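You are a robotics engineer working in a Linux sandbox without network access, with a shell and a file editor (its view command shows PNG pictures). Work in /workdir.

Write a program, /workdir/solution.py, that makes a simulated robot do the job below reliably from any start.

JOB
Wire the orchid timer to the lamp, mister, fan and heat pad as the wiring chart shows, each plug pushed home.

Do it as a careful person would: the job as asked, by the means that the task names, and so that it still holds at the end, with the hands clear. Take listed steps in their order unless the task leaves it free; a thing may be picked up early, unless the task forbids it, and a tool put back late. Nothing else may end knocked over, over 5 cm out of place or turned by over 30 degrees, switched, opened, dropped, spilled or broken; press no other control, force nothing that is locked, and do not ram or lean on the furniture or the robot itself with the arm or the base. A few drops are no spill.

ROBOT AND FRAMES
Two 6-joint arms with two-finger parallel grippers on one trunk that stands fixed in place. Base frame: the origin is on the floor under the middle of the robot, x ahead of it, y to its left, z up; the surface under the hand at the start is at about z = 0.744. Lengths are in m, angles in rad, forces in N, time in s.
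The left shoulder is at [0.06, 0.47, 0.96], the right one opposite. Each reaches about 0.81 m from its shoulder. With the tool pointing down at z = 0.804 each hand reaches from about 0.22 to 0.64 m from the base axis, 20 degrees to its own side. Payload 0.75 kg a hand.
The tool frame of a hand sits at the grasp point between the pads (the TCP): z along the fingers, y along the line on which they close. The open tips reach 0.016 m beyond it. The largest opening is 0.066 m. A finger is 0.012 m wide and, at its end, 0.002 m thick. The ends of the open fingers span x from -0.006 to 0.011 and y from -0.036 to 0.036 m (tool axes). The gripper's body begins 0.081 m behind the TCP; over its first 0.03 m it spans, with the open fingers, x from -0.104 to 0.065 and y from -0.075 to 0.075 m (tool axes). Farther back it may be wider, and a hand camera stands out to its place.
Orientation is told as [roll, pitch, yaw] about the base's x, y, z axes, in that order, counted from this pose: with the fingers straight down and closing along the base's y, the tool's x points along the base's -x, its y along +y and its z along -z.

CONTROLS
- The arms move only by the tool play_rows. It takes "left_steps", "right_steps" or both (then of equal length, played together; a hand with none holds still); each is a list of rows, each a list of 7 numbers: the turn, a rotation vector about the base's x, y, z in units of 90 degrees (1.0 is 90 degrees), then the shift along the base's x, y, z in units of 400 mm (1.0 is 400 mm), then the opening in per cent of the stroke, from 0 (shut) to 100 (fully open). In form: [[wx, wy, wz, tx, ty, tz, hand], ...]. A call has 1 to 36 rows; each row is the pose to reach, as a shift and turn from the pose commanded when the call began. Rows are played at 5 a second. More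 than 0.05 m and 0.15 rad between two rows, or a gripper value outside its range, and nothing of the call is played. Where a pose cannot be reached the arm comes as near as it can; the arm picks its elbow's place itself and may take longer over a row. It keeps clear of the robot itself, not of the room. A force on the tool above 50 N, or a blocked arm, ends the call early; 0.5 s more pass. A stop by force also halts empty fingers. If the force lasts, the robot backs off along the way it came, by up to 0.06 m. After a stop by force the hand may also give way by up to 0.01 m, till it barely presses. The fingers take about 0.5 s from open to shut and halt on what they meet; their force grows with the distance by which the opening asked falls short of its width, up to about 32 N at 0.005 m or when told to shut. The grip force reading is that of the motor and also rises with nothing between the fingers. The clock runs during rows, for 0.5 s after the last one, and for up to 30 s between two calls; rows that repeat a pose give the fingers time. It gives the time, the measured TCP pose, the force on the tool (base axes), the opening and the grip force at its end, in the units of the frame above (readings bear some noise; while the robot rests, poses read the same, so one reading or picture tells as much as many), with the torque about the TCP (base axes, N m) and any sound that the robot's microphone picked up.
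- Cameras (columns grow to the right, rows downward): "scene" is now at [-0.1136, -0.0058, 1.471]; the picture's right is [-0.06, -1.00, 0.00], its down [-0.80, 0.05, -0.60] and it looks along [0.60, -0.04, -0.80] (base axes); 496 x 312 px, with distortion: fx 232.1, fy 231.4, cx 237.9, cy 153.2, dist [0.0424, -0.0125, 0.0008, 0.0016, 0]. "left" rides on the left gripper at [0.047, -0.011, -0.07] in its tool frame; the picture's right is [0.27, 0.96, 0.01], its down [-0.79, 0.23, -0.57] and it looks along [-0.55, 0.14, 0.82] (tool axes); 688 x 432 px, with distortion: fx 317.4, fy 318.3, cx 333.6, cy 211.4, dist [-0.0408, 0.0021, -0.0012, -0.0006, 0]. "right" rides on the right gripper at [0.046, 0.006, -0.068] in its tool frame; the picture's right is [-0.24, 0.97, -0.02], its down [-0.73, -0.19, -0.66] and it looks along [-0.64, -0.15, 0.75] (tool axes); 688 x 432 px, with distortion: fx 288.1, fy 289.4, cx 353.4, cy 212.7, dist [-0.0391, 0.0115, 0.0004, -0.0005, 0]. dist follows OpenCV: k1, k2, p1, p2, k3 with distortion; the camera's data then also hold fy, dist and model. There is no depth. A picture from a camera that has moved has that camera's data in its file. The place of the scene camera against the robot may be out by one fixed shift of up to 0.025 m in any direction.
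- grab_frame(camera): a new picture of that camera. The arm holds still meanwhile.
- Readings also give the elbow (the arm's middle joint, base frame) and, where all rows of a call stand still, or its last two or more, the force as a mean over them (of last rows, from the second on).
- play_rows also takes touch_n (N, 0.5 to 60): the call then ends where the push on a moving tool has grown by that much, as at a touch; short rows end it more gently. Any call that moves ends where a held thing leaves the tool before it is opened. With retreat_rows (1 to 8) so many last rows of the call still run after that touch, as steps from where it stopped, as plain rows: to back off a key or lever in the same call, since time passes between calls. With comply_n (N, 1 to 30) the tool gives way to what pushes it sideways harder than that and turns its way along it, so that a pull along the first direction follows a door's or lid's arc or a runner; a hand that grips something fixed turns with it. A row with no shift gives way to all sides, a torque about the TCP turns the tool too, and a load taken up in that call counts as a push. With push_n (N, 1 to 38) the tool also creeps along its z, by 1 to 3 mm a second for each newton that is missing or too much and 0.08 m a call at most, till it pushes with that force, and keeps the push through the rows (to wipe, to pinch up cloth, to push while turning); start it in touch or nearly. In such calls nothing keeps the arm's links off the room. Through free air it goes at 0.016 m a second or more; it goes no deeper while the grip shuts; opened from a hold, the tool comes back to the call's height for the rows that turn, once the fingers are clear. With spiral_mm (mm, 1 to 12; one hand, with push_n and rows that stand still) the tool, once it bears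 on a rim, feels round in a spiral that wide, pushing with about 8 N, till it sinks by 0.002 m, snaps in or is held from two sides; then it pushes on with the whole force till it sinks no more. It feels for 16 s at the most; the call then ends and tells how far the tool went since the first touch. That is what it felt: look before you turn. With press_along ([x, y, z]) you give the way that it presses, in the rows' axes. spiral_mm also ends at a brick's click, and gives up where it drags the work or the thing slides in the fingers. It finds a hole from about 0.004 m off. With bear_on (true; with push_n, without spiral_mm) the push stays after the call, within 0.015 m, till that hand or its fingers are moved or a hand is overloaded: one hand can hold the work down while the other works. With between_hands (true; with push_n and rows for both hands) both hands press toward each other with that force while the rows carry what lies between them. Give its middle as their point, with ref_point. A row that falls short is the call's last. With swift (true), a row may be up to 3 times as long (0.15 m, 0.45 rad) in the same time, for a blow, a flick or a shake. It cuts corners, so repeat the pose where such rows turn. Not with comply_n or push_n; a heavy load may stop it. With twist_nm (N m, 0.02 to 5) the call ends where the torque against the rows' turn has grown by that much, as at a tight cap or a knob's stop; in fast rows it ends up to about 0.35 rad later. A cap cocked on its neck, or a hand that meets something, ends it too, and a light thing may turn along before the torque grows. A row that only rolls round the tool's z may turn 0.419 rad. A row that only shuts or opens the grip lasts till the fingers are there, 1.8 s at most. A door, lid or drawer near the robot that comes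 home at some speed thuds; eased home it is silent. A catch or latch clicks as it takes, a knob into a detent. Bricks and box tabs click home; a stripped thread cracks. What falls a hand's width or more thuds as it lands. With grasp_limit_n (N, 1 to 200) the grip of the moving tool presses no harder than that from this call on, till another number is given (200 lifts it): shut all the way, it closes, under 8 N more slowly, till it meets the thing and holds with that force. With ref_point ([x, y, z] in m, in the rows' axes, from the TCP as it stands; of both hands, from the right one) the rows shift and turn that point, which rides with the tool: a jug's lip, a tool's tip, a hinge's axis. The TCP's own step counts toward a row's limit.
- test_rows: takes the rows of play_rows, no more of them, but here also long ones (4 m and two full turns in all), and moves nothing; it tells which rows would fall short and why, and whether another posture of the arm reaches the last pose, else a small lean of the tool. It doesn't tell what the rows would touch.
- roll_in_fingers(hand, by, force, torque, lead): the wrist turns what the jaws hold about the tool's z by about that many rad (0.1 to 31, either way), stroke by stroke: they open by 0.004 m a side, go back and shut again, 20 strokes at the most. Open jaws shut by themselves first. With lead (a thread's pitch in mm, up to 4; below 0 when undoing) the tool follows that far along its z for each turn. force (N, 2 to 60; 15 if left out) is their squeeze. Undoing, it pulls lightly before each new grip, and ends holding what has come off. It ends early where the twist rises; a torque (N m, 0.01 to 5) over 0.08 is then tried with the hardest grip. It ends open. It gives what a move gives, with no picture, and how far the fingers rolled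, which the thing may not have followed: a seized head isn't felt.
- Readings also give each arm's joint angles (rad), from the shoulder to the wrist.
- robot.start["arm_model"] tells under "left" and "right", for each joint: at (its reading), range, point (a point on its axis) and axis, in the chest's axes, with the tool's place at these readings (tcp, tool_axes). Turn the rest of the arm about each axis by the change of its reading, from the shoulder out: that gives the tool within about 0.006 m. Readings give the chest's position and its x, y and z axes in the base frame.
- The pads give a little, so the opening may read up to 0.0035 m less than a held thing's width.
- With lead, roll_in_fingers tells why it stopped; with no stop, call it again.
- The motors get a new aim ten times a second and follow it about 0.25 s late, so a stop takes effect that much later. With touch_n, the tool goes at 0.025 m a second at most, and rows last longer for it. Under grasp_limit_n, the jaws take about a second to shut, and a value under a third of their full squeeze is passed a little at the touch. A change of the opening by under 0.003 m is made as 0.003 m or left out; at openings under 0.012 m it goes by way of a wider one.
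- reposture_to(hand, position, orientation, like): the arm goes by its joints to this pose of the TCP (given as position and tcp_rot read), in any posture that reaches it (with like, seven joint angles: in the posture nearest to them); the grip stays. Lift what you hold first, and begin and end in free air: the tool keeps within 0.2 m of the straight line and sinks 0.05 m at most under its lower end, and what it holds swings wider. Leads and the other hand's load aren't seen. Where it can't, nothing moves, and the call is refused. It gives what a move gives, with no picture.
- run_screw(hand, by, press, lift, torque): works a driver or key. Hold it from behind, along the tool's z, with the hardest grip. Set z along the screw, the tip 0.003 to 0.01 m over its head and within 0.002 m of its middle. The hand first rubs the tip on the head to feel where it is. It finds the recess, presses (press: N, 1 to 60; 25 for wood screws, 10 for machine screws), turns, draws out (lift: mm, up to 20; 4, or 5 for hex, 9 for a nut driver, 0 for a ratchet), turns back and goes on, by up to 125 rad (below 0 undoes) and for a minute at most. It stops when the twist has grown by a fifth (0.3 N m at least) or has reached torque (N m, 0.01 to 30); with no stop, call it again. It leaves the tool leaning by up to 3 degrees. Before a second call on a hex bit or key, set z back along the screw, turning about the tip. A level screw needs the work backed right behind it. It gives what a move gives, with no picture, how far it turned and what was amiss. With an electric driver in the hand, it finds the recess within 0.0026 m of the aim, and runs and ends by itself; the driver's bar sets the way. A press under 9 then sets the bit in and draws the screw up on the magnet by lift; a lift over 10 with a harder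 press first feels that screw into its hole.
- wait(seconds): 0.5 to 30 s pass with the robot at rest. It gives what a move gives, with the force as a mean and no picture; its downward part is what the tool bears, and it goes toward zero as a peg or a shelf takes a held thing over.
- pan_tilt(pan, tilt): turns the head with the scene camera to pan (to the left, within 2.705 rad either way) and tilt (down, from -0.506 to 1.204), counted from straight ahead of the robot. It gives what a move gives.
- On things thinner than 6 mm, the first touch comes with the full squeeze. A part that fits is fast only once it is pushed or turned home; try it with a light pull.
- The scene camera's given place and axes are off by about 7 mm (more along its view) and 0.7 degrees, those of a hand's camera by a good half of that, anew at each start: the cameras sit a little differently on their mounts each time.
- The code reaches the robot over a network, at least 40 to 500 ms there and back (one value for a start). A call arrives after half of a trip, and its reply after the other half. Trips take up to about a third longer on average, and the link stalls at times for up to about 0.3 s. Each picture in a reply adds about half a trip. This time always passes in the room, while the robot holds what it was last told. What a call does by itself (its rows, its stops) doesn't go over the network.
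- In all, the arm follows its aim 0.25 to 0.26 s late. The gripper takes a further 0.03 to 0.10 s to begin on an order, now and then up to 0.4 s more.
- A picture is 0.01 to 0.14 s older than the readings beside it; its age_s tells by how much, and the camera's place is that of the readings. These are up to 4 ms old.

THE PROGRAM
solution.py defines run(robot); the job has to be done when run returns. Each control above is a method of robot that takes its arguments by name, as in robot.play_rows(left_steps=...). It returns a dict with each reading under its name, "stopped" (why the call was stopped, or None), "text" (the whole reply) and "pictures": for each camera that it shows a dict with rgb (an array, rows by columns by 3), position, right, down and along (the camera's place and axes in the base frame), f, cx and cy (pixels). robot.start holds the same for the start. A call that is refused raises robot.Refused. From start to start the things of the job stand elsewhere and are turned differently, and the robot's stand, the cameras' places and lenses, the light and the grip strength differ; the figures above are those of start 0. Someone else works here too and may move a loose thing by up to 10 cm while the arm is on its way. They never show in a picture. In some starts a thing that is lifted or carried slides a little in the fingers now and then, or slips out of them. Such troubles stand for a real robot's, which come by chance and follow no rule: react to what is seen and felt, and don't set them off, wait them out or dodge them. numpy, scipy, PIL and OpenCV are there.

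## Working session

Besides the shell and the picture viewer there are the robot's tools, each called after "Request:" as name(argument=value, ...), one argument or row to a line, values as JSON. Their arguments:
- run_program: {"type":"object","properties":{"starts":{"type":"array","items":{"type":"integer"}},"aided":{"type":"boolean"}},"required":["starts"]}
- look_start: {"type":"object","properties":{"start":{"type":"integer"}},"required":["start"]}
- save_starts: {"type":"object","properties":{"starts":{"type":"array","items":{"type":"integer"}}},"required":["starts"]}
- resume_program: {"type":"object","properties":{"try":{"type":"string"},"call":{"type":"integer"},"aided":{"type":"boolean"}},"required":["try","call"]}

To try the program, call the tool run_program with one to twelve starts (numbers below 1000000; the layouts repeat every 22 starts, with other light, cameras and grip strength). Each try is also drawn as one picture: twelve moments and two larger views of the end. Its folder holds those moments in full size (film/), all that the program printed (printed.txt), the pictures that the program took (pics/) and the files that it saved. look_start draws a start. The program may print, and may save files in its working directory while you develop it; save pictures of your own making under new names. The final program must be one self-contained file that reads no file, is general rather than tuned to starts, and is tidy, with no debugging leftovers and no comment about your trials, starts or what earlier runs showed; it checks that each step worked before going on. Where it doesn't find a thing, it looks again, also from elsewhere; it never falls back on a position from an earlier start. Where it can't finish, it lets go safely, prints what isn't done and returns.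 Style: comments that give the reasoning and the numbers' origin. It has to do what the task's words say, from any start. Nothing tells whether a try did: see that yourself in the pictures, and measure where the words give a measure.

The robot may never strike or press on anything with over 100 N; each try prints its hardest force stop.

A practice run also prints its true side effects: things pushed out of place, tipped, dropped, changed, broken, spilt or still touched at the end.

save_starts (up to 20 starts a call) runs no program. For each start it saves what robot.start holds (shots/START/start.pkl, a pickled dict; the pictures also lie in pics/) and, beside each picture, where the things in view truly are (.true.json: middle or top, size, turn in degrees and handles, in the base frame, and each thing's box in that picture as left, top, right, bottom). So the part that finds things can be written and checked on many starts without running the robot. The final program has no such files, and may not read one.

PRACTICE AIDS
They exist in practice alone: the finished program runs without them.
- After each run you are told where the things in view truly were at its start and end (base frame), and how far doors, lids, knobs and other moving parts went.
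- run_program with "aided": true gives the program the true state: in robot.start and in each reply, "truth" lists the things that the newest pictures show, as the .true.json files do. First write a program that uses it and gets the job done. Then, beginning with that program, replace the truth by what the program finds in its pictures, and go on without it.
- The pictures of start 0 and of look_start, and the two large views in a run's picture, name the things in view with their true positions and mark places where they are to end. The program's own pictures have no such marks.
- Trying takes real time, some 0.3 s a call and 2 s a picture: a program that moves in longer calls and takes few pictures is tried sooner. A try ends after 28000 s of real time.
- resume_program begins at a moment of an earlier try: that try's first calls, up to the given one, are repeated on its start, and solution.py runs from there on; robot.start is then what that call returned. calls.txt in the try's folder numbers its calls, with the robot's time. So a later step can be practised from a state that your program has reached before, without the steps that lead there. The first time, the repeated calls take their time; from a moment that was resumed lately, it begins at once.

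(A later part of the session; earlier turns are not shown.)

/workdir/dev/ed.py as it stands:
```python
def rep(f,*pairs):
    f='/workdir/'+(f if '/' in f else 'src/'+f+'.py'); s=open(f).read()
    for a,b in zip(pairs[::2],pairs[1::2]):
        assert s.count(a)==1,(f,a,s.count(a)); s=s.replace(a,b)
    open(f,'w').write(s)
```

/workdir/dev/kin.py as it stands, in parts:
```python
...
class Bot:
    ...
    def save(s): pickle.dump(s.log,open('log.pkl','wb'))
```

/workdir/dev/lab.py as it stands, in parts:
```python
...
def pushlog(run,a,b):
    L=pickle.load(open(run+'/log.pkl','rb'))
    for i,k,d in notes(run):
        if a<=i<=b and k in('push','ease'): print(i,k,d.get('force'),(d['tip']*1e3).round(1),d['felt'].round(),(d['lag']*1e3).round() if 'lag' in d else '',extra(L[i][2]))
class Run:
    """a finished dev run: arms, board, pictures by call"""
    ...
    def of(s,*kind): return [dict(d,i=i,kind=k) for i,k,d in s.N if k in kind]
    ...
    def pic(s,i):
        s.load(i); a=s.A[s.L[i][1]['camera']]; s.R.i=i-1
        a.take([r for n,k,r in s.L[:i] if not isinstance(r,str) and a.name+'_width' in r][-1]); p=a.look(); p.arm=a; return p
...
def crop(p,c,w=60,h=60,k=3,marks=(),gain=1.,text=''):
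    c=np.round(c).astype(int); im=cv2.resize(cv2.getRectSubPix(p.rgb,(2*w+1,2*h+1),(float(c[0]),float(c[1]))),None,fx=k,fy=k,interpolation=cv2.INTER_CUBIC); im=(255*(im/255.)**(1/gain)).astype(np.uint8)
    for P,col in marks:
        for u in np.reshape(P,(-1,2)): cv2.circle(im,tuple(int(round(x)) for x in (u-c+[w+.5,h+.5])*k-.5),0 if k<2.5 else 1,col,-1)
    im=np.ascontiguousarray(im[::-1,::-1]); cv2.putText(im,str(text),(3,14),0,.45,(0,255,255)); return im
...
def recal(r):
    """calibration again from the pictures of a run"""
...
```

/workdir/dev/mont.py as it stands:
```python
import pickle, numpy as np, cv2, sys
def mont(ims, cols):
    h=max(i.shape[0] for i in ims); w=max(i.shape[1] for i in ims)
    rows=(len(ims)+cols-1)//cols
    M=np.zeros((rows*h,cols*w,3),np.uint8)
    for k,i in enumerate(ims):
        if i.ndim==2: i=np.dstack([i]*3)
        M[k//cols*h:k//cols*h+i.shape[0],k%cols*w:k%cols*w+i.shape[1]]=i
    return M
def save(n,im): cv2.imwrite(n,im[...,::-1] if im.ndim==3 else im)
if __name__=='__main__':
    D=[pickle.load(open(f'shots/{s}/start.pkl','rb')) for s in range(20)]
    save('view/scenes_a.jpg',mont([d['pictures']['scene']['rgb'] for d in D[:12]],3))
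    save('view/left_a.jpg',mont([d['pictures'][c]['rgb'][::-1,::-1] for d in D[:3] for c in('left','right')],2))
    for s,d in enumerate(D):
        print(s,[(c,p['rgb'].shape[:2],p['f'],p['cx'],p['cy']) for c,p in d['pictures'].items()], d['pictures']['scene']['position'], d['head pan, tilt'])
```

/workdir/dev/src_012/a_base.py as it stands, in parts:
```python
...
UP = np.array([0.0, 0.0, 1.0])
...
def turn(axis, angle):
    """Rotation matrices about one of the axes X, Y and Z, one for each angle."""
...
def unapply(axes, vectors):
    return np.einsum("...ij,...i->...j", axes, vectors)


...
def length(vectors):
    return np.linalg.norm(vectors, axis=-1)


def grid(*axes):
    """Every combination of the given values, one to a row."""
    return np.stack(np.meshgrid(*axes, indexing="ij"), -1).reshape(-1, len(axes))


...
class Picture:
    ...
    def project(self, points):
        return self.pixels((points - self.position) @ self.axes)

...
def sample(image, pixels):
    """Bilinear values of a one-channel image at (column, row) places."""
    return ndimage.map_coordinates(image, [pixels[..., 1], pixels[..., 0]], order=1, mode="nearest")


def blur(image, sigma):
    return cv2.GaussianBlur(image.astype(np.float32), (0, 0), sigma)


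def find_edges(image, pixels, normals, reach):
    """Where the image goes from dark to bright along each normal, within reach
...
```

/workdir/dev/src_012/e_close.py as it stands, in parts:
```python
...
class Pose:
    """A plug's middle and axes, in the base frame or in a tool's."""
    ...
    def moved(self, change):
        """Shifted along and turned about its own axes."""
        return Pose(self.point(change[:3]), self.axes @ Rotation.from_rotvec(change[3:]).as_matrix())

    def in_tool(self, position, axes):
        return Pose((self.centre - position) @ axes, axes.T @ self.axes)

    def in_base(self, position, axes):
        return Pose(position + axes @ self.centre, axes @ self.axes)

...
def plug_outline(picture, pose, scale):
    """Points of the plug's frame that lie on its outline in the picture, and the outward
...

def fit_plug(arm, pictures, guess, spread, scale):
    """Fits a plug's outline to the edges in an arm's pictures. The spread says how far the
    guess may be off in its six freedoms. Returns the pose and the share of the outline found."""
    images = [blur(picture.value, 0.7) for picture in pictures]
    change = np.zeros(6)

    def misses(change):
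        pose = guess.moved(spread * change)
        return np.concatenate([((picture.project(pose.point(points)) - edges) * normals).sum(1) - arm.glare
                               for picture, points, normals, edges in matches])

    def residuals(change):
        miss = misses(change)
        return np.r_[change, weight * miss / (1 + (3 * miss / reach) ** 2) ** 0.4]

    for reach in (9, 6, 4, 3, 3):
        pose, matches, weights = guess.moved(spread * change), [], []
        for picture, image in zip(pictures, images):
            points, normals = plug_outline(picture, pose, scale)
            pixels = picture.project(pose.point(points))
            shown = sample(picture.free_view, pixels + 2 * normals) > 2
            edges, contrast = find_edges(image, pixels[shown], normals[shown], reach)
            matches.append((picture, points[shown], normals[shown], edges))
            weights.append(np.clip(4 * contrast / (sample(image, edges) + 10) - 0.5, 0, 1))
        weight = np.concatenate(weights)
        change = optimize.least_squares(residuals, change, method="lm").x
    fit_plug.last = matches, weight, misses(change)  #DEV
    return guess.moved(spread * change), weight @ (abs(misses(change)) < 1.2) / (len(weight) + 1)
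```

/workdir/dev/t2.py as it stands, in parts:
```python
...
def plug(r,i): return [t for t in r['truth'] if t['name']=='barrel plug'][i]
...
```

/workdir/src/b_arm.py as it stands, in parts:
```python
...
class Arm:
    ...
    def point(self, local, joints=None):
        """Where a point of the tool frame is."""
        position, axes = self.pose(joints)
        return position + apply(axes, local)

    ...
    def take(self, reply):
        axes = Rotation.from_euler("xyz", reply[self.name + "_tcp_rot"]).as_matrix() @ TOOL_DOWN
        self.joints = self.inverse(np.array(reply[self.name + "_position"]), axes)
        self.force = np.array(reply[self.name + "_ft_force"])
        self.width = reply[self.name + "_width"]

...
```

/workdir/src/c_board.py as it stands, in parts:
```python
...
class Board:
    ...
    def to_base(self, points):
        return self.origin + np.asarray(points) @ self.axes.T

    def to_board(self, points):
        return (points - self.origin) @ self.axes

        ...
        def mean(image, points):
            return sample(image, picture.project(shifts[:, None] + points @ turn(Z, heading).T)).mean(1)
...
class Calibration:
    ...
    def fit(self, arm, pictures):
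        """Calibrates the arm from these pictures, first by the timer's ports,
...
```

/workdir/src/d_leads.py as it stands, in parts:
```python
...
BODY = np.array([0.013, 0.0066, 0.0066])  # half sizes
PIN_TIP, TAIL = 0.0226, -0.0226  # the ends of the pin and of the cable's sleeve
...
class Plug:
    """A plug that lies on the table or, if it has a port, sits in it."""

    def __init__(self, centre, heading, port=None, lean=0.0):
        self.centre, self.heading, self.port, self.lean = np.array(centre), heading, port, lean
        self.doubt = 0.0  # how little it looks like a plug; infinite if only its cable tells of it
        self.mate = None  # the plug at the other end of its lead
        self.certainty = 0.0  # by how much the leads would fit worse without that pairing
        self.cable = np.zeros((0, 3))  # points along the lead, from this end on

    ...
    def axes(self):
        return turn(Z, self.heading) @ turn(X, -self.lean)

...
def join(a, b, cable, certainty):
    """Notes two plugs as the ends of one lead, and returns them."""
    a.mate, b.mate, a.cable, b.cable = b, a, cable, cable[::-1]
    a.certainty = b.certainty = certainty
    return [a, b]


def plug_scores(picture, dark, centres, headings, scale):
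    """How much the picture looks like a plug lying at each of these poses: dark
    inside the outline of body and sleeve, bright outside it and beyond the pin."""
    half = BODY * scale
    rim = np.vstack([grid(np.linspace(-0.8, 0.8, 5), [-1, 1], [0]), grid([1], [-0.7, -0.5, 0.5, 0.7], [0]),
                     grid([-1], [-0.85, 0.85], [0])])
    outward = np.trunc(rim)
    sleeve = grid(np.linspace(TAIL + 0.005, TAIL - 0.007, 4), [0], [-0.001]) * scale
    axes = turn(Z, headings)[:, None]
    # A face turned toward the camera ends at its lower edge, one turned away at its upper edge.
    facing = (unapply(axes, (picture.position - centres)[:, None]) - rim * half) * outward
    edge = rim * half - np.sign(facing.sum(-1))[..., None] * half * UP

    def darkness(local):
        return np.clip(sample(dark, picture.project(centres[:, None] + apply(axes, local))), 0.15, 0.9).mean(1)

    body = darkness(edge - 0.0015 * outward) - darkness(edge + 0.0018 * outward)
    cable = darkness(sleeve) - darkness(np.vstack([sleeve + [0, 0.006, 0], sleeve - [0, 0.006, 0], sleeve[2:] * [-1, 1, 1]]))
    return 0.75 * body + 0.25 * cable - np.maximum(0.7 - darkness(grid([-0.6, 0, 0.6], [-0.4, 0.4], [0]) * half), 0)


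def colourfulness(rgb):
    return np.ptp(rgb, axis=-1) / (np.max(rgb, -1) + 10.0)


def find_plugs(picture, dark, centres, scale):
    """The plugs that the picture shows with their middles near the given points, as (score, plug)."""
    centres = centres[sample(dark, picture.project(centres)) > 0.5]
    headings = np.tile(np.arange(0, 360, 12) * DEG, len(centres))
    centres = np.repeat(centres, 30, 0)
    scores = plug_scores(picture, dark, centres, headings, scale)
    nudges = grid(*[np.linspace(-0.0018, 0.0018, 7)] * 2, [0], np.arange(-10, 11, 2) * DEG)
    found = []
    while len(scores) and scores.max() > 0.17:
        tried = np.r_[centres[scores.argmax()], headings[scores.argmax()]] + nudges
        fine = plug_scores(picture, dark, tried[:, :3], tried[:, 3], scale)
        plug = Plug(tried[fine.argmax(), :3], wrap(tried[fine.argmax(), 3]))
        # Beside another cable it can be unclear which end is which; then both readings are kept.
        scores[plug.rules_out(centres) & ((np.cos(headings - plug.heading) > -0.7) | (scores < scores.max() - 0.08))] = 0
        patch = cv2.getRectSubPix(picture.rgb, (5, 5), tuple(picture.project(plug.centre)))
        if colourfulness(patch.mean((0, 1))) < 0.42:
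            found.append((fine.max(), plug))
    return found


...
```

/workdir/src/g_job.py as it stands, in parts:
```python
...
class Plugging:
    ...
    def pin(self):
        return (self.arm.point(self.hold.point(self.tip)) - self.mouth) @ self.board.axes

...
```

```bash
cd /workdir; cat > dev/q8.py <<'E'
exec(open('dev/lab.py').read())
# run:first-last : all close pictures of the steps
ims=[]
for arg in sys.argv[1:]:
    run,rg=arg.split(':'); r=Run(run); lo,hi=map(int,rg.split('-')); done=set()
    for d in r.of('fit','check','in','pinch','home')[::-1]:
        if not lo<=d['i']<=hi: continue
        for c in (d.get('calls') or [d['call']])[::-1]:
            if c in done: continue
            done.add(c); p=r.pic(c); a=p.arm; marks=[]; ctr=a.point(np.array([0,0,.01]),p.joints)
            if 'centre' in d:
                pose=Pose(d['centre'],d['axes'])
                if d['kind']=='check': pose=pose.in_base(*a.pose(p.joints))
                marks=[(p.project(pose.point(plug_outline(p,pose,r.b.scale)[0])),(0,255,0))]; ctr=pose.centre
            if d['kind']=='home': ctr=r.b.to_base(r.b.ports[d['port']]-[.013,0,0])
            ims.append((run,c,crop(p,p.project(ctr),59,59,2,marks,1.5,'%s %d %s %.2f'%(run[3:],c,d['kind'],d.get('share',0)))))
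save('view/a.png',mont([x[2] for x in sorted(ims,key=lambda x:x[:2])],6))
E
python3 dev/q8.py 016s9:39-56 016s3:291-365 016s21:287-292 016s21:360-410 016s21:493-540
```

```text
(no output)
```

View /workdir/view/a.png

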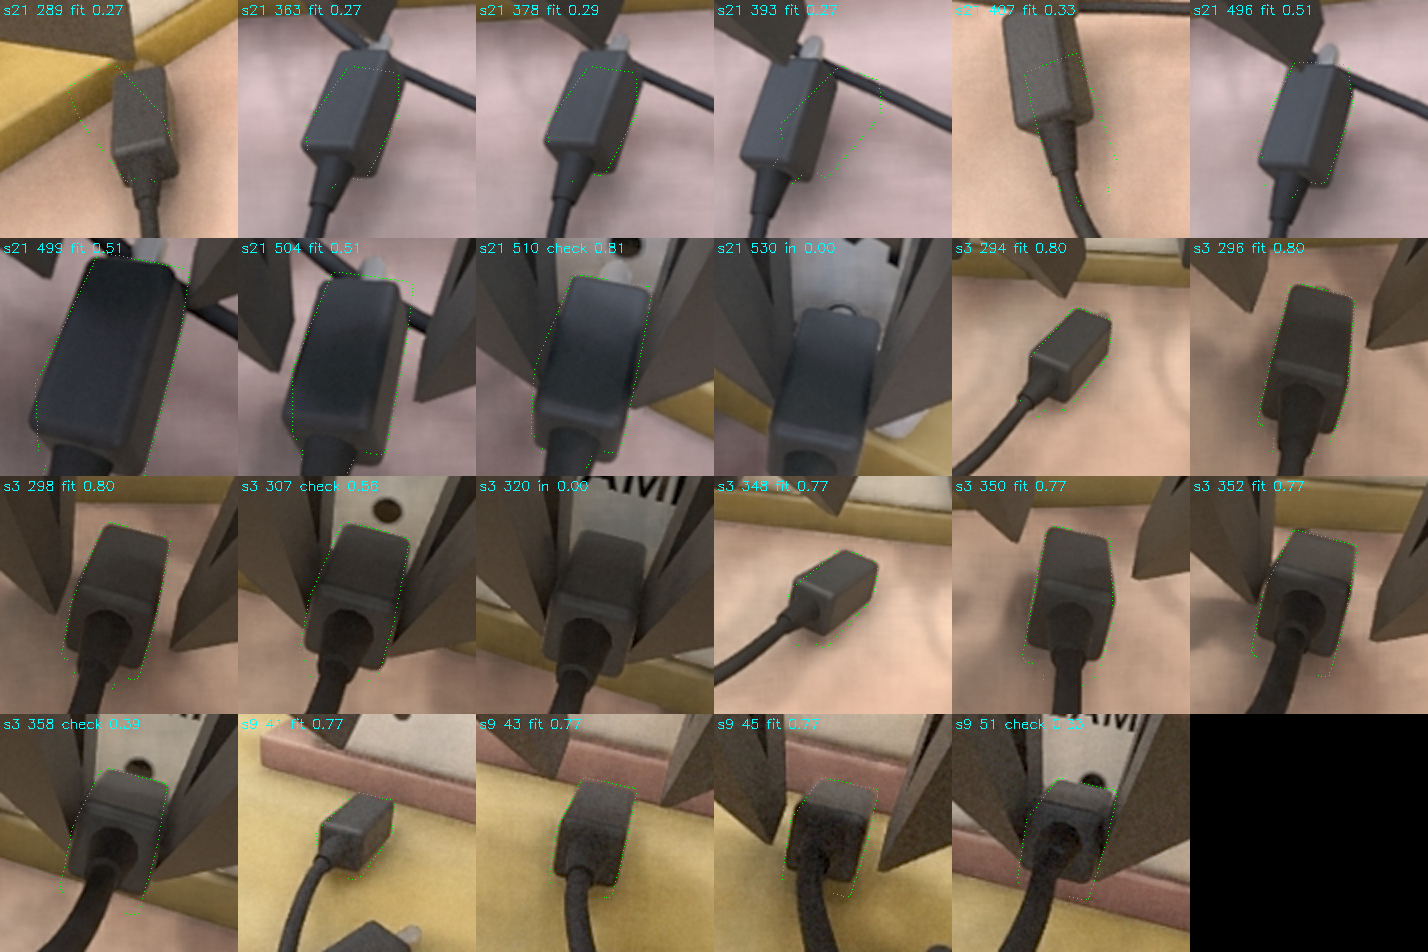

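```bash
cd /workdir; python3 - <<'E' | sed 's/  */ /g' | cut -c1-150
exec(open('dev/lab.py').read())
pushlog('runs/016_start3',306,333); print(); pushlog('runs/016_start21',510,536); print(); pushlog('runs/016_start9',386,412)
E
```

```text
309 push 0 [-2. 0. -0.7] [-5. 6. 2.] [ -3. -6. -19. -2. 6. -2.] []
310 push 1 [1.1 0.9 1. ] [-5. 5. 2.] [ -5. -7. -14. -9. -1. 2.] []
311 push 2 [2.2 0.6 0.8] [-8. 7. 2.] [-12. -5. -18. -3. -3. -5.] []
312 push 7 [4.3 0.1 0.9] [-14. 10. 4.] [-36. -6. -23. -21. -3. 1.] []
313 push 10 [5.2 0.5 0.6] [-17. 7. 4.] [-55. -6. -29. -19. 1. -5.] []
314 push 13 [6.4 0.4 0.6] [-18. 8. 4.] [-68. -8. -25. -26. -7. 3.] []
315 push 16 [7.2 0.6 0.3] [-26. 11. 8.] [-85. -9. -30. -34. -13. -8.] []
316 push 19 [7.3 0.7 0.2] [-31. 14. 8.] [-101. -9. -36. -38. -10. -13.] []
317 push 22 [7.4 0.7 0.1] [-34. 13. 7.] [-114. -11. -37. -42. -11. -10.] []
318 push 25 [ 7.5 0.7 -0.1] [-34. 15. 6.] [-111. -15. -40. -49. -26. -7.] []
319 push 28 [ 9.5 0.5 -0.1] [-38. 21. 6.] [-103. -20. -44. -47. -34. -13.] []
321 ease None [ 8.6 -0.3 0.2] [ 1. -3. 1.] []
322 push 0 [ 8.4 -0.5 0.5] [ 10. -10. -6.] [ 19. -38. 8. -6. -3. 2.] []
323 push -3 [ 8.4 -0.3 0.8] [ 15. -13. -8.] [ 26. -32. 4. 6. 19. 10.] []
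324 push -6 [ 8.3 -0.4 0.7] [ 8. 0. -0.] [36. -4. -6. 18. 21. 14.] []
325 push -9 [ 8.2 -0.2 0.6] [ 9. -2. 2.] [35. 2. 5. 16. 21. 15.] []
326 push -12 [7.9 0.3 0.6] [ 17. -14. -2.] [ 32. -15. 26. 11. 26. 19.] []
327 push -15 [7.7 0.6 0.7] [ 27. -24. -7.] [ 33. -20. 30. 18. 34. 20.] []
328 push -18 [7.4 0.9 0.7] [ 27. -20. -7.] [ 36. -16. 35. 34. 36. 20.] []
329 push -21 [7.3 0.9 0.7] [ 31. -26. -7.] [ 42. -14. 40. 34. 42. 25.] []
330 push -24 [7. 1.6 0.5] [ 33. -25. -5.] [47. -1. 43. 30. 47. 18.] []
331 push -27 [-30.4 7.5 -26.5] [-0. -2. 1.] [ 4. -6. 3. -0. 9. 9.] []

512 push 0 [-0.2 -1.2 -0. ] [-8. 12. 2.] [ -4. -13. -3. 2. -12. -7.] []
513 push 1 [ 0.8 -1.4 -0.3] [-2. 0. 2.] [-15. -10. -12. -4. -4. -5.] []
514 push 2 [ 0.9 -1.5 -0.4] [-6. 4. 1.] [-28. -9. -16. -1. 3. -6.] []
515 push 3 [ 1.3 -0.6 -1.1] [-2. -3. -2.] [-36. -17. -17. -5. 1. 1.] []
516 push 4 [ 1.4 -0.3 -1.2] [-14. 11. 2.] [-45. -12. -16. -11. -5. 5.] []
517 push 5 [ 1.7 -0.3 -1.3] [ 6. -19. -8.] [-55. -47. -10. -7. -4. -4.] []
518 push 5 [ 1.6 -0.1 -1. ] [-9. 3. -6.] [-54. -28. -27. -10. 2. 3.] []
519 push 5 [ 1.6 -0.2 -0.9] [-16. 14. 2.] [-53. -12. -20. -16. -10. 4.] []
520 push 5 [ 1.8 -0.1 -1.2] [ 4. -17. -8.] [-56. -57. 2. -21. -19. 6.] []
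521 push 5 [ 1.9 -0.3 -1. ] [-19. 18. 0.] [-53. -18. -22. -12. -16. -3.] []
522 push 5 [ 3.1 -0.3 -2.1] [ 6. -21. -10.] [-56. -57. -1. -12. -18. -4.] []
523 push 7 [ 3.3 -0.4 -2.1] [ -1. -14. -9.] [-74. -54. -12. -11. -10. -2.] []
524 push 10 [ 3.4 -0.5 -2. ] [-10. 1. -11.] [-63. -58. -28. -14. -18. -6.] []
525 push 13 [ 3.9 -0.6 -0.7] [ -9. 0. -10.] [-63. -60. -30. -21. -27. -12.] []
526 push 16 [ 4.5 -1.1 -1.3] [-12. -0. -3.] [-83. -36. -26. -22. -24. -21.] []
527 push 19 [ 5.4 -0.6 0.4] [-21. 14. -2.] [-87. -27. -39. -22. -30. -17.] []
528 push 22 [ 6.3 -0.7 0.4] [-33. 28. 2.] [-96. -26. -42. -28. -36. -20.] []
529 push 25 [ 6.6 -0.7 0.3] [-36. 29. -0.] [-106. -28. -39. -32. -44. -24.] []
531 ease None [ 6.4 -0.4 0.2] [-2. 3. -1.] []
532 push 0 [6.1 0.2 0.3] [ 13. -21. -9.] [-18. -46. 0. -7. 3. 11.] []
533 push -3 [5.9 1.3 1. ] [ 12. -16. -8.] [ -9. -39. -3. 3. 16. 11.] []
534 push -6 [5.7 1.4 1.2] [ 4. -0. 0.] [ 27. -4. -10. 11. 12. 9.] []
535 push -9 [5.7 1.3 1.2] [ 7. -3. 1.] [28. 1. -6. 17. 23. 6.] []
536 push -12 [5.7 1.3 1.2] [ 8. -5. 4.] [25. 6. 0. 19. 30. 9.] []

389 push 0 [-1.5 -0.5 -0.4] [-5. -2. 2.] [ -6. -7. -12. 5. -1. -7.] []
390 push 1 [ 2.3 -1.3 1.3] [-8. -2. 2.] [ -2. -4. -16. 2. 0. -4.] []
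391 push 7 [ 5.9 -0.4 1. ] [-14. -2. 3.] [ -9. -10. -16. -13. -15. 4.] []
392 push 10 [ 7. 0.4 -3.4] [-17. -2. 1.] [-20. -17. -29. -9. -15. -5.] []
393 push 13 [ 6.9 0.4 -3.4] [-11. 2. -12.] [-24. -49. -35. -17. -17. 8.] []
394 push 16 [ 7.1 0.4 -3.3] [-18. 2. -13.] [-31. -54. -34. -26. -28. 5.] []
395 push 19 [ 7.3 0.6 -3.2] [-19. 2. -10.] [-37. -58. -45. -26. -29. 3.] []
396 push 22 [ 7.5 0.6 -3.2] [-22. 0. -13.] [-43. -59. -53. -29. -29. 9.] []
397 push 25 [ 7.3 0.8 -3. ] [-25. 3. -12.] [-50. -60. -57. -33. -30. 8.] []
398 push 28 [11.2 1.5 -1. ] [-23. 3. -14.] [-56. -63. -55. -29. -29. 4.] []
399 push 31 [14. 1.7 1. ] [-41. 0. -5.] [-65. -28. -64. -25. -30. 3.] []
400 push 34 [13.7 0.9 1.5] [-4. -1. 5.] [0. 0. 0. 0. 0. 0.] ['stopped in row 2 (right hand): the force on the tool passed its limit at 50 N (the readi
402 ease None [13.5 1. 1.6] [-4. -0. -8.] []
403 push 0 [13.4 1. 1.6] [ 10. 3. -12.] [-13. -39. 5. -2. -2. -2.] []
404 push -3 [13.4 0.7 1.8] [ 11. 5. -14.] [-12. -34. 7. 6. 12. -1.] []
405 push -6 [13.3 0.7 1.9] [ 16. 3. -13.] [ -6. -27. 12. 8. 20. -1.] []
406 push -9 [13.2 0.6 2.1] [ 22. 5. -12.] [ 1. -16. 17. 10. 24. -1.] []
407 push -12 [13.3 0.7 2.1] [20. 4. -4.] [ 4. 4. 22. 19. 29. -7.] []
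408 push -15 [ 0.1 -41.4 -10.6] [-0. 0. 3.] [ -6. 10. -0. 9. 9. -17.] []
```

```bash
cd /workdir && cp -r src dev/src_016 && python3 - <<'E'
exec(open('dev/ed.py').read())
s=open('src/d_leads.py').read()
old=s[s.index('def plug_scores'):s.index('def colourfulness')]
rep('d_leads',old,'''def plug_scores(picture, dark, centres, axes, scale):
    """How much the picture looks like a plug at each of these poses: dark
    inside the outline of body and sleeve, bright outside it and beyond the pin."""
    def darkness(local):
        return np.clip(sample(dark, picture.project(centres[:, None] + local @ axes.transpose(0, 2, 1))), 0.15, 0.9)

    half, eye = BODY * scale, unapply(axes, picture.position - centres)[:, None]
    rim = np.vstack([np.roll(grid(spots, [-1, 1], [-1, 1]), axis, 1)
                     for axis, spots in enumerate([[-0.8, -0.27, 0.27, 0.8], [-0.7, 0.7], [-0.7, 0.7]])])
    outward = np.trunc(rim)
    # An edge is on the outline if just one of its faces is turned to the camera. Seen end on, it counts for little.
    weight = ((eye * outward > half).sum(-1) == 1) * length(eye * outward)
    body = np.average(darkness(rim * half - 0.0014 * outward) - darkness(rim * half + 0.0014 * outward), 1, weight)
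    sleeve = grid(np.linspace(TAIL + 0.005, TAIL - 0.007, 4), [0], [0]) * scale
    aside = 0.006 * np.cross(eye, [1, 0, 0]) / length(eye[..., 1:])[..., None]
    around = np.hstack([darkness(sleeve + aside), darkness(sleeve - aside), darkness(-sleeve[2:])])
    inside = darkness(grid([-0.6, 0, 0.6], [-0.4, 0.4], [0]) * half)
    return 0.75 * body + 0.25 * (darkness(sleeve).mean(1) - around.mean(1)) - np.maximum(0.7 - inside.mean(1), 0)


''','plug_scores(picture, dark, centres, headings, scale)\n    nudges','plug_scores(picture, dark, centres, turn(Z, headings), scale)\n    nudges',
'tried[:, :3], tried[:, 3], scale','tried[:, :3], turn(Z, tried[:, 3]), scale',
'''        # Beside another cable''','''        plug.sight = (picture.position - plug.centre) / (picture.position - plug.centre)[Z]
        # Beside another cable''',
'''port=None, lean=0.0):
        self.centre, self.heading, self.port, self.lean = np.array(centre), heading, port, lean
''','''port=None, lean=0.0, pitch=0.0):
        self.centre, self.heading, self.port, self.lean, self.pitch = np.array(centre), heading, port, lean, pitch
        self.sight = UP  # the line along which it was seen; it may lie higher up on that
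''','turn(Z, self.heading) @ turn(X, -self.lean)','turn(Z, self.heading) @ turn(Y, self.pitch) @ turn(X, -self.lean)')
rep('e_close','''self.point(change[:3]), self.axes @ Rotation.from_rotvec(change[3:])''','''self.point(change[..., :3]), self.axes @ Rotation.from_rotvec(change[..., 3:])''',
'''def fit_plug(arm, pictures, guess, spread, scale):
    """Fits a plug's outline to the edges in an arm's pictures. The spread says how far the
    guess may be off in its six freedoms. Returns the pose and the share of the outline found."""
    images = [blur(picture.value, 0.7) for picture in pictures]
    change = np.zeros(6)
''','''def search_plug(arm, pictures, guess, spread, scale):
    """The change to the guess, in units of the spread, that best explains the
    dark shapes in the pictures. The best of many random poses breed new ones."""
    darks = [np.where(picture.free_view > 1, arm.darkness(picture, length(picture.position - guess.centre)), 0.5)
             for picture in pictures]
    best = np.zeros((150, 6))
    for jitter in (1.2, 0.6, 0.4, 0.25, 0.15):
        changes = np.vstack([best, np.random.normal(np.repeat(best, 40, 0), jitter)])
        poses = guess.moved(changes @ spread)
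        scores = np.mean([plug_scores(*view, poses.centre, poses.axes, scale) for view in zip(pictures, darks)], 0)
        best = changes[np.argsort(0.004 * length(changes) ** 2 - scores)[:40]]
    return best[0]


def fit_plug(arm, pictures, guess, spread, scale):
    """Fits a plug's outline to the edges in an arm's pictures. Each row of the spread is a way in which
    the guess may be off, as a shift and a turn. Returns the pose and the share of the outline found."""
    images = [blur(picture.value, 0.7) for picture in pictures]
    change = search_plug(arm, pictures, guess, spread, scale)
''')
s=open('src/e_close.py').read().replace('spread * change','change @ spread').replace('(9, 6, 4, 3, 3)','(6, 4, 3, 3)'); open('src/e_close.py','w').write(s)
E
cat > dev/q9.py <<'E'
exec(open('dev/lab.py').read())
# refit the picks of old runs with the 6-dof search
ims=[]
for run in sys.argv[1:]:
    r=Run(run); oldE={a:a.errors for a in r.arms}; cal=recal(r); b=cal.board; cur=None; S=[]
    for d in r.of('step','fit','check','hold'):
        if d['kind']=='step': cur=dict(d); S.append(cur)
        else: cur[d['kind']]=d
    for s in S:
        if 'fit' not in s or s['i']>540: continue
        P=[r.pic(c) for c in s['fit']['calls']]; a=P[0].arm
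        g=Plug(*s['plug'][:2]); g=Pose(g.centre,g.axes).in_tool(*a.pose(P[0].joints,oldE[a])).in_base(*a.pose(P[0].joints))
        t=time.time(); o=[fit_plug(a,Q,g,np.diag([.004,.004,.006,.2,.25,.12]),b.scale) for Q in (P[:2],P)]; t=time.time()-t
        txt=' | '.join('%s %s %.2f'%((b.to_board(p.centre)[2]*1e3+35.5-6.6).round(1),Rotation.from_matrix(g.axes.T@p.axes).as_euler('xyz',True).round(),sh) for p,sh in o)
        pose,sh=o[-1]
        if 'check' in s:
            a.take(r.L[s['hold']['i']][2]); h=pose.in_tool(*a.pose()); al=h.axes[:,0]*[1,0,1]/length(h.axes[::2,0]); h=Pose(h.centre*[1,0,1],np.array([al,[0,1,0],np.cross(al,[0,1,0])]).T)
            p=r.pic(s['check']['call']); H=h.in_base(*a.pose(p.joints))
            for sp in([.001,.0003,.001,.005,.03,.005],[.003,.0003,.002,.005,.2,.005]):
                q,sh2=fit_plug(a,[p],H,np.diag(sp),b.scale); txt+=' H %s %.0f %.2f'%(((q.point([.0226,0,0])-H.point([.0226,0,0]))@H.axes*1e3).round(1),Rotation.from_matrix(H.axes.T@q.axes).as_rotvec(True)[1],sh2)
        print(run[3:],s['i'],a.name[0],len(P),txt)
        if sh<.75 or abs(pose.axes[2,0])>.1:
            p=P[-1]; ims.append(crop(p,p.project(pose.centre),59,59,2,[(p.project(pose.point(plug_outline(p,pose,b.scale)[0])),(0,255,0))],1.5,'%s %d %.2f'%(run[3:],s['i'],sh)))
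print(t); save('view/a.png',mont(ims,6))
E
python3 dev/q9.py 016s21 016s3 016s9 | sed 's/  */ /g'
```

```text
s21 41 r 3 -0.5 [-1. 1. 0.] 0.99 | -0.5 [-1. 1. 0.] 0.97 H [0.6 0.1 0.5] -0 0.96 H [ 0.8 -0. 0.4] -1 0.96
s21 76 r 3 -0.3 [-1. 1. -0.] 0.93 | -0.4 [-1. 1. -0.] 0.95 H [ 0.4 0.2 -0.1] 0 0.72 H [-3.6 -0.1 3.4] -3 0.37
s21 112 l 3 -0.1 [-0. 0. -0.] 0.97 | 0.0 [ 0. -0. -0.] 0.96 H [ 0.3 0.1 -0. ] 1 0.80 H [ 0.2 0.1 -0. ] 1 0.80
s21 147 l 3 -0.4 [-1. -1. -3.] 0.99 | -0.3 [-1. -1. -3.] 0.98 H [ 0. 0.1 -0.3] 2 0.98 H [-0.5 0. -0.3] 3 0.98
s21 187 l 3 -0.8 [-1. -1. 0.] 0.99 | -0.6 [-1. -1. 0.] 0.99 H [-0. 0.2 0.2] 1 0.98 H [-0.5 0.1 0.1] 2 0.98
s21 225 l 3 1.6 [ 1. 4. -1.] 0.99 | 1.5 [ 1. 4. -1.] 0.98 H [ 0.2 -0. -0.3] 1 0.84 H [ 0.3 -0. -0.5] 1 0.87
s21 287 r 1 -1.1 [ 1. -1. -1.] 0.87 | -1.1 [ 1. -1. -1.] 0.89
s21 301 r 3 -0.4 [20. -7. 2.] 0.50 | -0.0 [ 4. -1. -0.] 0.63 H [ 0. -0.1 -0.3] -0 0.96 H [ 0.2 -0.2 -0.3] -1 0.96
s21 360 l 1 12.7 [-11. -24. 6.] 0.84 | 12.7 [-11. -24. 6.] 0.84
s21 375 l 1 13.0 [-11. -23. 6.] 0.93 | 13.0 [-11. -23. 6.] 0.93
s21 390 l 1 13.7 [ -9. -22. 5.] 0.90 | 13.7 [ -9. -22. 5.] 0.90
s21 405 r 1 11.7 [-13. -20. 4.] 0.99 | 11.7 [-13. -20. 4.] 0.99
s21 419 l 1 13.4 [-10. -22. 7.] 0.89 | 13.5 [-10. -22. 7.] 0.89
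s21 433 l 1 12.6 [-12. -23. 7.] 0.92 | 12.6 [-12. -23. 7.] 0.92
s21 448 l 1 13.7 [-10. -22. 5.] 0.89 | 13.8 [ -9. -22. 5.] 0.90
s21 463 l 1 12.7 [-11. -24. 6.] 0.89 | 12.7 [-11. -24. 6.] 0.89
s21 478 l 1 13.5 [-10. -22. 7.] 0.89 | 13.4 [-10. -22. 7.] 0.89
s21 493 l 3 13.9 [-11. -18. 8.] 0.88 | 13.5 [-12. -17. 9.] 0.84 H [-1. 0.2 -2.2] 1 0.96 H [-0.9 0.2 -2.3] 1 0.99
s3 39 r 3 -0.9 [-2. 0. 3.] 0.80 | -1.1 [-2. -0. 3.] 0.78 H [0.6 0.2 0.3] -0 0.92 H [0.9 0.1 0.2] -1 0.92
s3 76 r 3 -0.6 [-2. 1. 2.] 0.98 | -0.7 [-2. 0. 2.] 0.95
s3 99 l 3 -0.5 [-0. 0. 1.] 0.99 | -0.8 [ 0. -0. 1.] 0.99
s3 125 l 3 0.8 [-1. 7. -4.] 0.97 | 1.0 [-0. 7. -4.] 0.98 H [ 0.1 -0.5 -0.3] -0 0.97 H [ 0.7 -0.5 -0.4] -1 0.89
s3 161 l 3 -0.8 [-0. 1. 3.] 0.99 | -0.8 [-0. 1. 3.] 0.99 H [ 0.4 -0.6 0. ] 0 0.98 H [ 0.5 -0.6 -0. ] 0 0.98
s3 197 l 3 -0.8 [ 0. 1. -0.] 0.97 | -0.4 [ 0. 1. -0.] 0.95 H [ 0.2 -0.5 -0.2] 0 0.82 H [ 0.3 -0.5 -0.2] 0 0.82
s3 235 l 3 2.4 [-6. -2. -0.] 0.73 | 1.0 [-6. -2. -0.] 0.63 H [ 0.4 -0.4 -1.1] 1 0.47 H [ 3.9 -0.7 -2.9] 4 0.67
s3 291 l 3 1.5 [ 0. 9. -4.] 0.99 | 1.5 [ 0. 10. -4.] 0.99 H [ 0.4 -0.4 0. ] -0 0.97 H [ 1.5 -0.5 -0.1] -1 0.97
s3 345 l 3 2.0 [-2. 12. -7.] 0.99 | 2.1 [-1. 12. -7.] 0.97 H [-0.4 -0.3 0.6] -2 0.65 H [ 1.3 -0.3 0.6] -4 0.66
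s3 371 l 3 1.9 [-1. 11. -6.] 0.99 | 1.9 [ 0. 11. -6.] 0.98
s3 396 l 3 0.9 [ 1. 6. -2.] 0.99 | 1.0 [ 1. 7. -2.] 0.99 H [-0.2 -0.5 0.5] -1 0.98 H [ 0. -0.5 0.7] -3 0.98
s3 432 l 3 0.1 [ 0. 2. -1.] 0.99 | -0.1 [ 0. 1. -1.] 0.99 H [-0.3 -0.5 0.2] -0 0.98 H [-0.3 -0.5 0.2] -0 0.98
s3 467 r 3 -0.8 [-2. -2. -1.] 0.75 | -0.2 [-2. -7. -0.] 0.70 H [ 1.3 0. -3.4] 5 0.81 H [ 1.3 0. -3.7] 6 0.80
s9 39 l 3 2.2 [-2. 8. 1.] 0.97 | -1.6 [ 2. 13. 2.] 0.58 H [-0.1 -0. 1.4] -1 0.61 H [-0.6 -0. 9. ] -16 0.43
s9 64 l 3 0.5 [-1. 2. 0.] 0.98 | 0.3 [-1. 2. 0.] 0.96 H [-0.1 0.1 1.7] -2 0.71 H [0.2 0.1 1.9] -3 0.72
s9 102 l 3 0.8 [ 1. 0. -1.] 0.98 | 0.8 [ 1. 0. -1.] 0.93 H [0.1 0.1 0.2] 0 0.76 H [0.1 0.1 0.1] 0 0.76
s9 138 l 3 -0.4 [-2. -3. -0.] 0.98 | -0.8 [-2. -3. -0.] 0.98 H [-0.1 0.3 0.3] 1 0.94 H [-1.1 0.2 0.4] 3 0.94
s9 194 l 3 -0.3 [-0. -3. 1.] 0.99 | -0.6 [-1. -3. 1.] 0.93 H [-1.1 0.3 1. ] -2 0.68 H [-1.4 0.3 1.6] -4 0.65
s9 239 r 3 0.9 [-1. 2. -2.] 0.96 | 0.8 [-0. 2. -2.] 0.93 H [ 0.5 0.4 -0.3] -1 0.88 H [ 0.9 0.3 -0.3] -1 0.85
s9 287 r 3 0.7 [-1. 2. -3.] 0.96 | 0.7 [-1. 2. -3.] 0.92 H [1.4 0.5 0.1] -1 0.98 H [2. 0.3 0. ] -2 0.96
s9 337 r 3 1.2 [-1. 0. -2.] 0.98 | 1.4 [-1. 0. -2.] 0.98 H [ 0.7 0.4 -0.2] 0 0.84 H [ 1. 0.3 -0.3] -1 0.84
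s9 373 r 3 0.1 [ 1. 2. -1.] 0.87 | 0.0 [ 1. 1. -0.] 0.83 H [0.8 0.4 0.1] -0 0.98 H [ 1.2 0.4 -0. ] -1 0.98
s9 422 r 3 0.2 [1. 2. 1.] 0.84 | 0.2 [0. 2. 0.] 0.81 H [1.3 0.5 0.1] -0 0.94 H [1.9 0.4 0. ] -1 0.94
s9 479 r 3 0.2 [1. 2. 0.] 0.82 | 0.3 [2. 1. 0.] 0.63 H [ 1.1 0.5 -0.2] -0 0.98 H [ 1.5 0.4 -0.3] -1 0.98
s9 533 r 3 -0.1 [-1. 2. -1.] 0.88 | 0.0 [-2. 2. -1.] 0.83
0.9939675331115723
```

View /workdir/view/a.png

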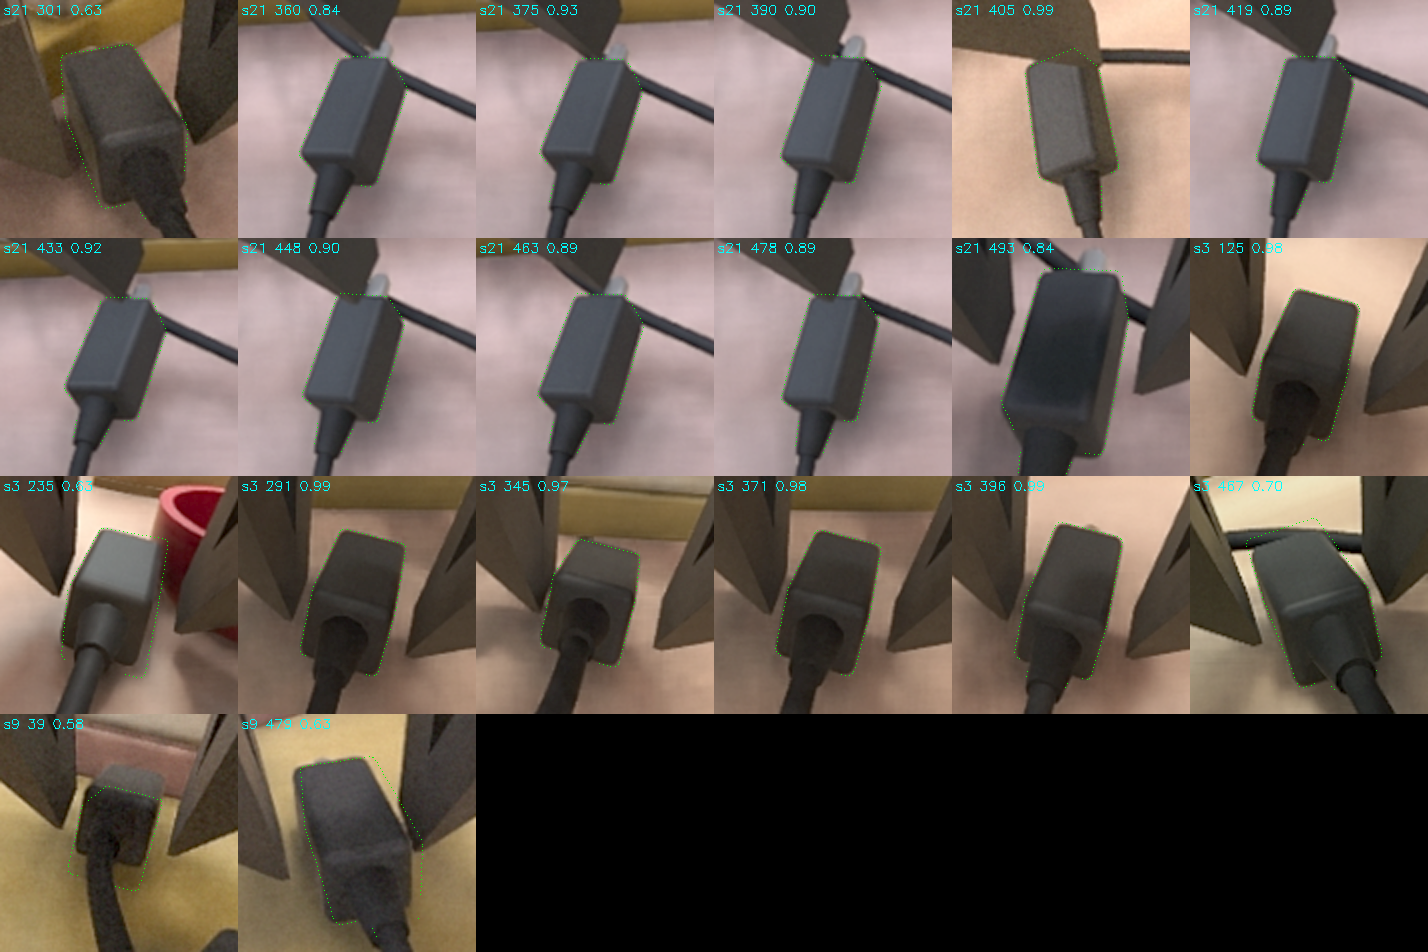

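```bash
cd /workdir && python3 - <<'E'
exec(open('dev/ed.py').read())
s=open('src/e_close.py').read()
s=s[:s.index('def search_plug')]+'''def likely_changes(arm, pictures, guess, spread, scale):
    """Changes to the guess, in units of the spread, that explain the dark shapes in the
    pictures better and better. The best of many random poses breed the next ones."""
    best = np.zeros((150, 6))
    yield best[0]
    darks = [np.where(picture.free_view > 1, arm.darkness(picture, length(picture.position - guess.centre)), 0.5)
             for picture in pictures]
    for jitter in (1.2, 0.6, 0.4, 0.3, 0.2, 0.1):
        changes = np.random.normal(np.repeat(best, 40, 0), jitter)
        poses = guess.moved(changes @ spread)
        scores = np.mean([plug_scores(*view, poses.centre, poses.axes, scale) for view in zip(pictures, darks)], 0)
        best = changes[np.argsort(0.004 * length(changes) ** 2 - scores)[:40]]
        yield best[0]


def fit_plug(arm, pictures, guess, spread, scale):
    """Fits a plug's outline to the edges in an arm's pictures. Each row of the spread is a way in which
    the guess may be off, as a shift and a turn. Returns the pose and the share of the outline found."""
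    # What is round a plug is brighter than it, or more colourful.
    images = [blur(picture.value + np.ptp(picture.rgb, axis=2), 0.7) for picture in pictures]

    def misses(change):
        pose = guess.moved(change @ spread)
        return np.concatenate([((picture.project(pose.point(points)) - edges) * normals).sum(1) - arm.glare
                               for picture, points, normals, edges in matches])

    def residuals(change):
        miss = misses(change)
        return np.r_[change, weight * miss / (1 + (3 * miss / reach) ** 2) ** 0.4]

    fits = []
    for change in likely_changes(arm, pictures, guess, spread, scale):
        for reach in (8, 5, 3, 3):
            pose, matches, weights = guess.moved(change @ spread), [], []
            for picture, image in zip(pictures, images):
                points, normals = plug_outline(picture, pose, scale)
                pixels = picture.project(pose.point(points))
                shown = sample(picture.free_view, pixels + 2 * normals) > 2
                edges, contrast = find_edges(image, pixels[shown], normals[shown], reach)
                matches.append((picture, points[shown], normals[shown], edges))
                weights.append(np.clip(4 * contrast / (sample(image, edges) + 10) - 0.5, 0, 1))
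            weight = np.concatenate(weights)
            change = optimize.least_squares(residuals, change, method="lm").x
        share = weight @ (abs(misses(change)) < 1.2) / (len(weight) + 1)
        fits.append((share - 0.01 * change @ change, guess.moved(change @ spread), share))
        if share > 0.93:
            break
    return max(fits, key=lambda fit: fit[0])[1:]
'''
open('src/e_close.py','w').write(s)
rep('dev/q9.py',"        print(run[3:],s['i'],a.name[0],len(P),txt)\n        if sh<.75 or abs(pose.axes[2,0])>.1:","        bad=min(o[0][1],sh)<.85 or ('check' in s and (sh2<.8 or length((q.point([.0226,0,0])-H.point([.0226,0,0]))@H.axes[:,1:])>.001))\n        if bad:\n            print(run[3:],s['i'],a.name[0],len(P),txt)\n            if 'check' in s: ims.append(crop(p,p.project(q.centre),59,59,2,[(p.project(q.point(plug_outline(p,q,b.scale)[0])),(0,255,0))],1.5,'%s %d H %.2f'%(run[3:],s['i'],sh2)))",
"if 'fit' not in s or s['i']>540","if 'fit' not in s or s['i']>540 or len(s['fit']['calls'])<2")
E
python3 dev/q9.py 016s21 016s3 016s9 016s14| sed 's/  */ /g'
```

```text
s21 76 r 3 -0.3 [-2. 1. -0.] 0.92 | -0.4 [-1. 1. -0.] 0.95 H [ 0.4 0.2 -0.1] 0 0.73 H [ 0.5 0.2 -0.1] 0 0.75
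s21 301 r 3 -0.3 [-1. 1. -2.] 0.80 | -0.2 [-1. 1. -2.] 0.78 H [-0.4 -0.1 0.5] -2 0.97 H [-0.2 -0.2 0.5] -2 0.97
s21 493 l 3 13.9 [-11. -18. 8.] 0.88 | 13.5 [-12. -17. 9.] 0.84 H [-1. 0.2 -2.2] 1 0.96 H [-0.9 0.2 -2.3] 1 0.99
s3 39 r 3 -0.9 [-2. 0. 3.] 0.85 | -1.1 [-2. -0. 3.] 0.81 H [0.6 0.2 0.2] -0 0.96 H [0.9 0.1 0.2] -1 0.96
s3 235 l 3 -0.0 [1. 2. 1.] 0.86 | -0.3 [1. 2. 0.] 0.89 H [ 0.2 -0.7 -0.1] -1 0.75 H [ 0.7 -0.6 0.8] -5 0.67
s3 345 l 3 2.0 [-2. 12. -7.] 0.99 | 2.1 [-1. 12. -7.] 0.98 H [-0.1 -0.3 0.5] -2 0.68 H [ 1.9 -0.3 0.5] -4 0.70
s3 467 r 3 -0.7 [-2. -3. -1.] 0.76 | -0.2 [-2. -7. -0.] 0.70 H [ 1.3 0.1 -3.5] 5 0.81 H [ 1.3 0. -3.8] 6 0.80
s9 39 l 3 2.2 [-2. 8. 1.] 0.99 | 2.2 [-1. 8. 1.] 0.98 H [0.2 0.1 0.1] 1 0.72 H [0.2 0.1 0. ] 1 0.72
s9 64 l 3 0.5 [-1. 1. 0.] 0.99 | 0.3 [-1. 2. 0.] 0.99 H [-0.1 0.1 1.7] -2 0.71 H [0.1 0.1 1.9] -3 0.71
s9 102 l 3 0.8 [ 1. -0. -1.] 0.98 | 0.7 [ 1. 0. -1.] 0.94 H [0.2 0.1 0.2] 0 0.76 H [0.1 0.1 0.1] 0 0.76
s9 194 l 3 -0.3 [-0. -2. 1.] 0.99 | -0.6 [-1. -2. 0.] 0.98 H [-1. 0.3 1. ] -2 0.73 H [-1.3 0.3 1.4] -3 0.71
s9 422 r 3 0.2 [0. 2. 0.] 0.88 | 0.2 [0. 2. 0.] 0.84 H [1.3 0.5 0.2] -0 0.95 H [1.9 0.4 0. ] -1 0.95
s9 479 r 3 0.2 [0. 2. 0.] 0.91 | 0.4 [2. 1. 1.] 0.67 H [ 1.1 0.5 -0.3] -0 0.98 H [ 1.5 0.4 -0.4] -1 0.96
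s9 533 r 3 -0.1 [-1. 2. -1.] 0.91 | 0.0 [-2. 2. -1.] 0.85
s14 41 r 3 -0.2 [-2. 1. 2.] 0.82 | -0.3 [-3. 1. 2.] 0.80 H [0.7 0.2 0.1] -0 0.97 H [0.9 0.2 0. ] -0 0.97
s14 211 l 3 2.0 [2. 3. 3.] 0.96 | 2.1 [2. 3. 3.] 0.94 H [ 1.4 0. -2. ] 1 0.89 H [ 2.7 0.2 -2.3] -1 0.98
s14 245 r 3 1.0 [-1. 5. -2.] 0.83 | 1.0 [-1. 5. -1.] 0.63 H [0.8 0.1 0.3] -2 0.83 H [ 2. -0. 0.3] -3 0.83
0.18858551979064941
```

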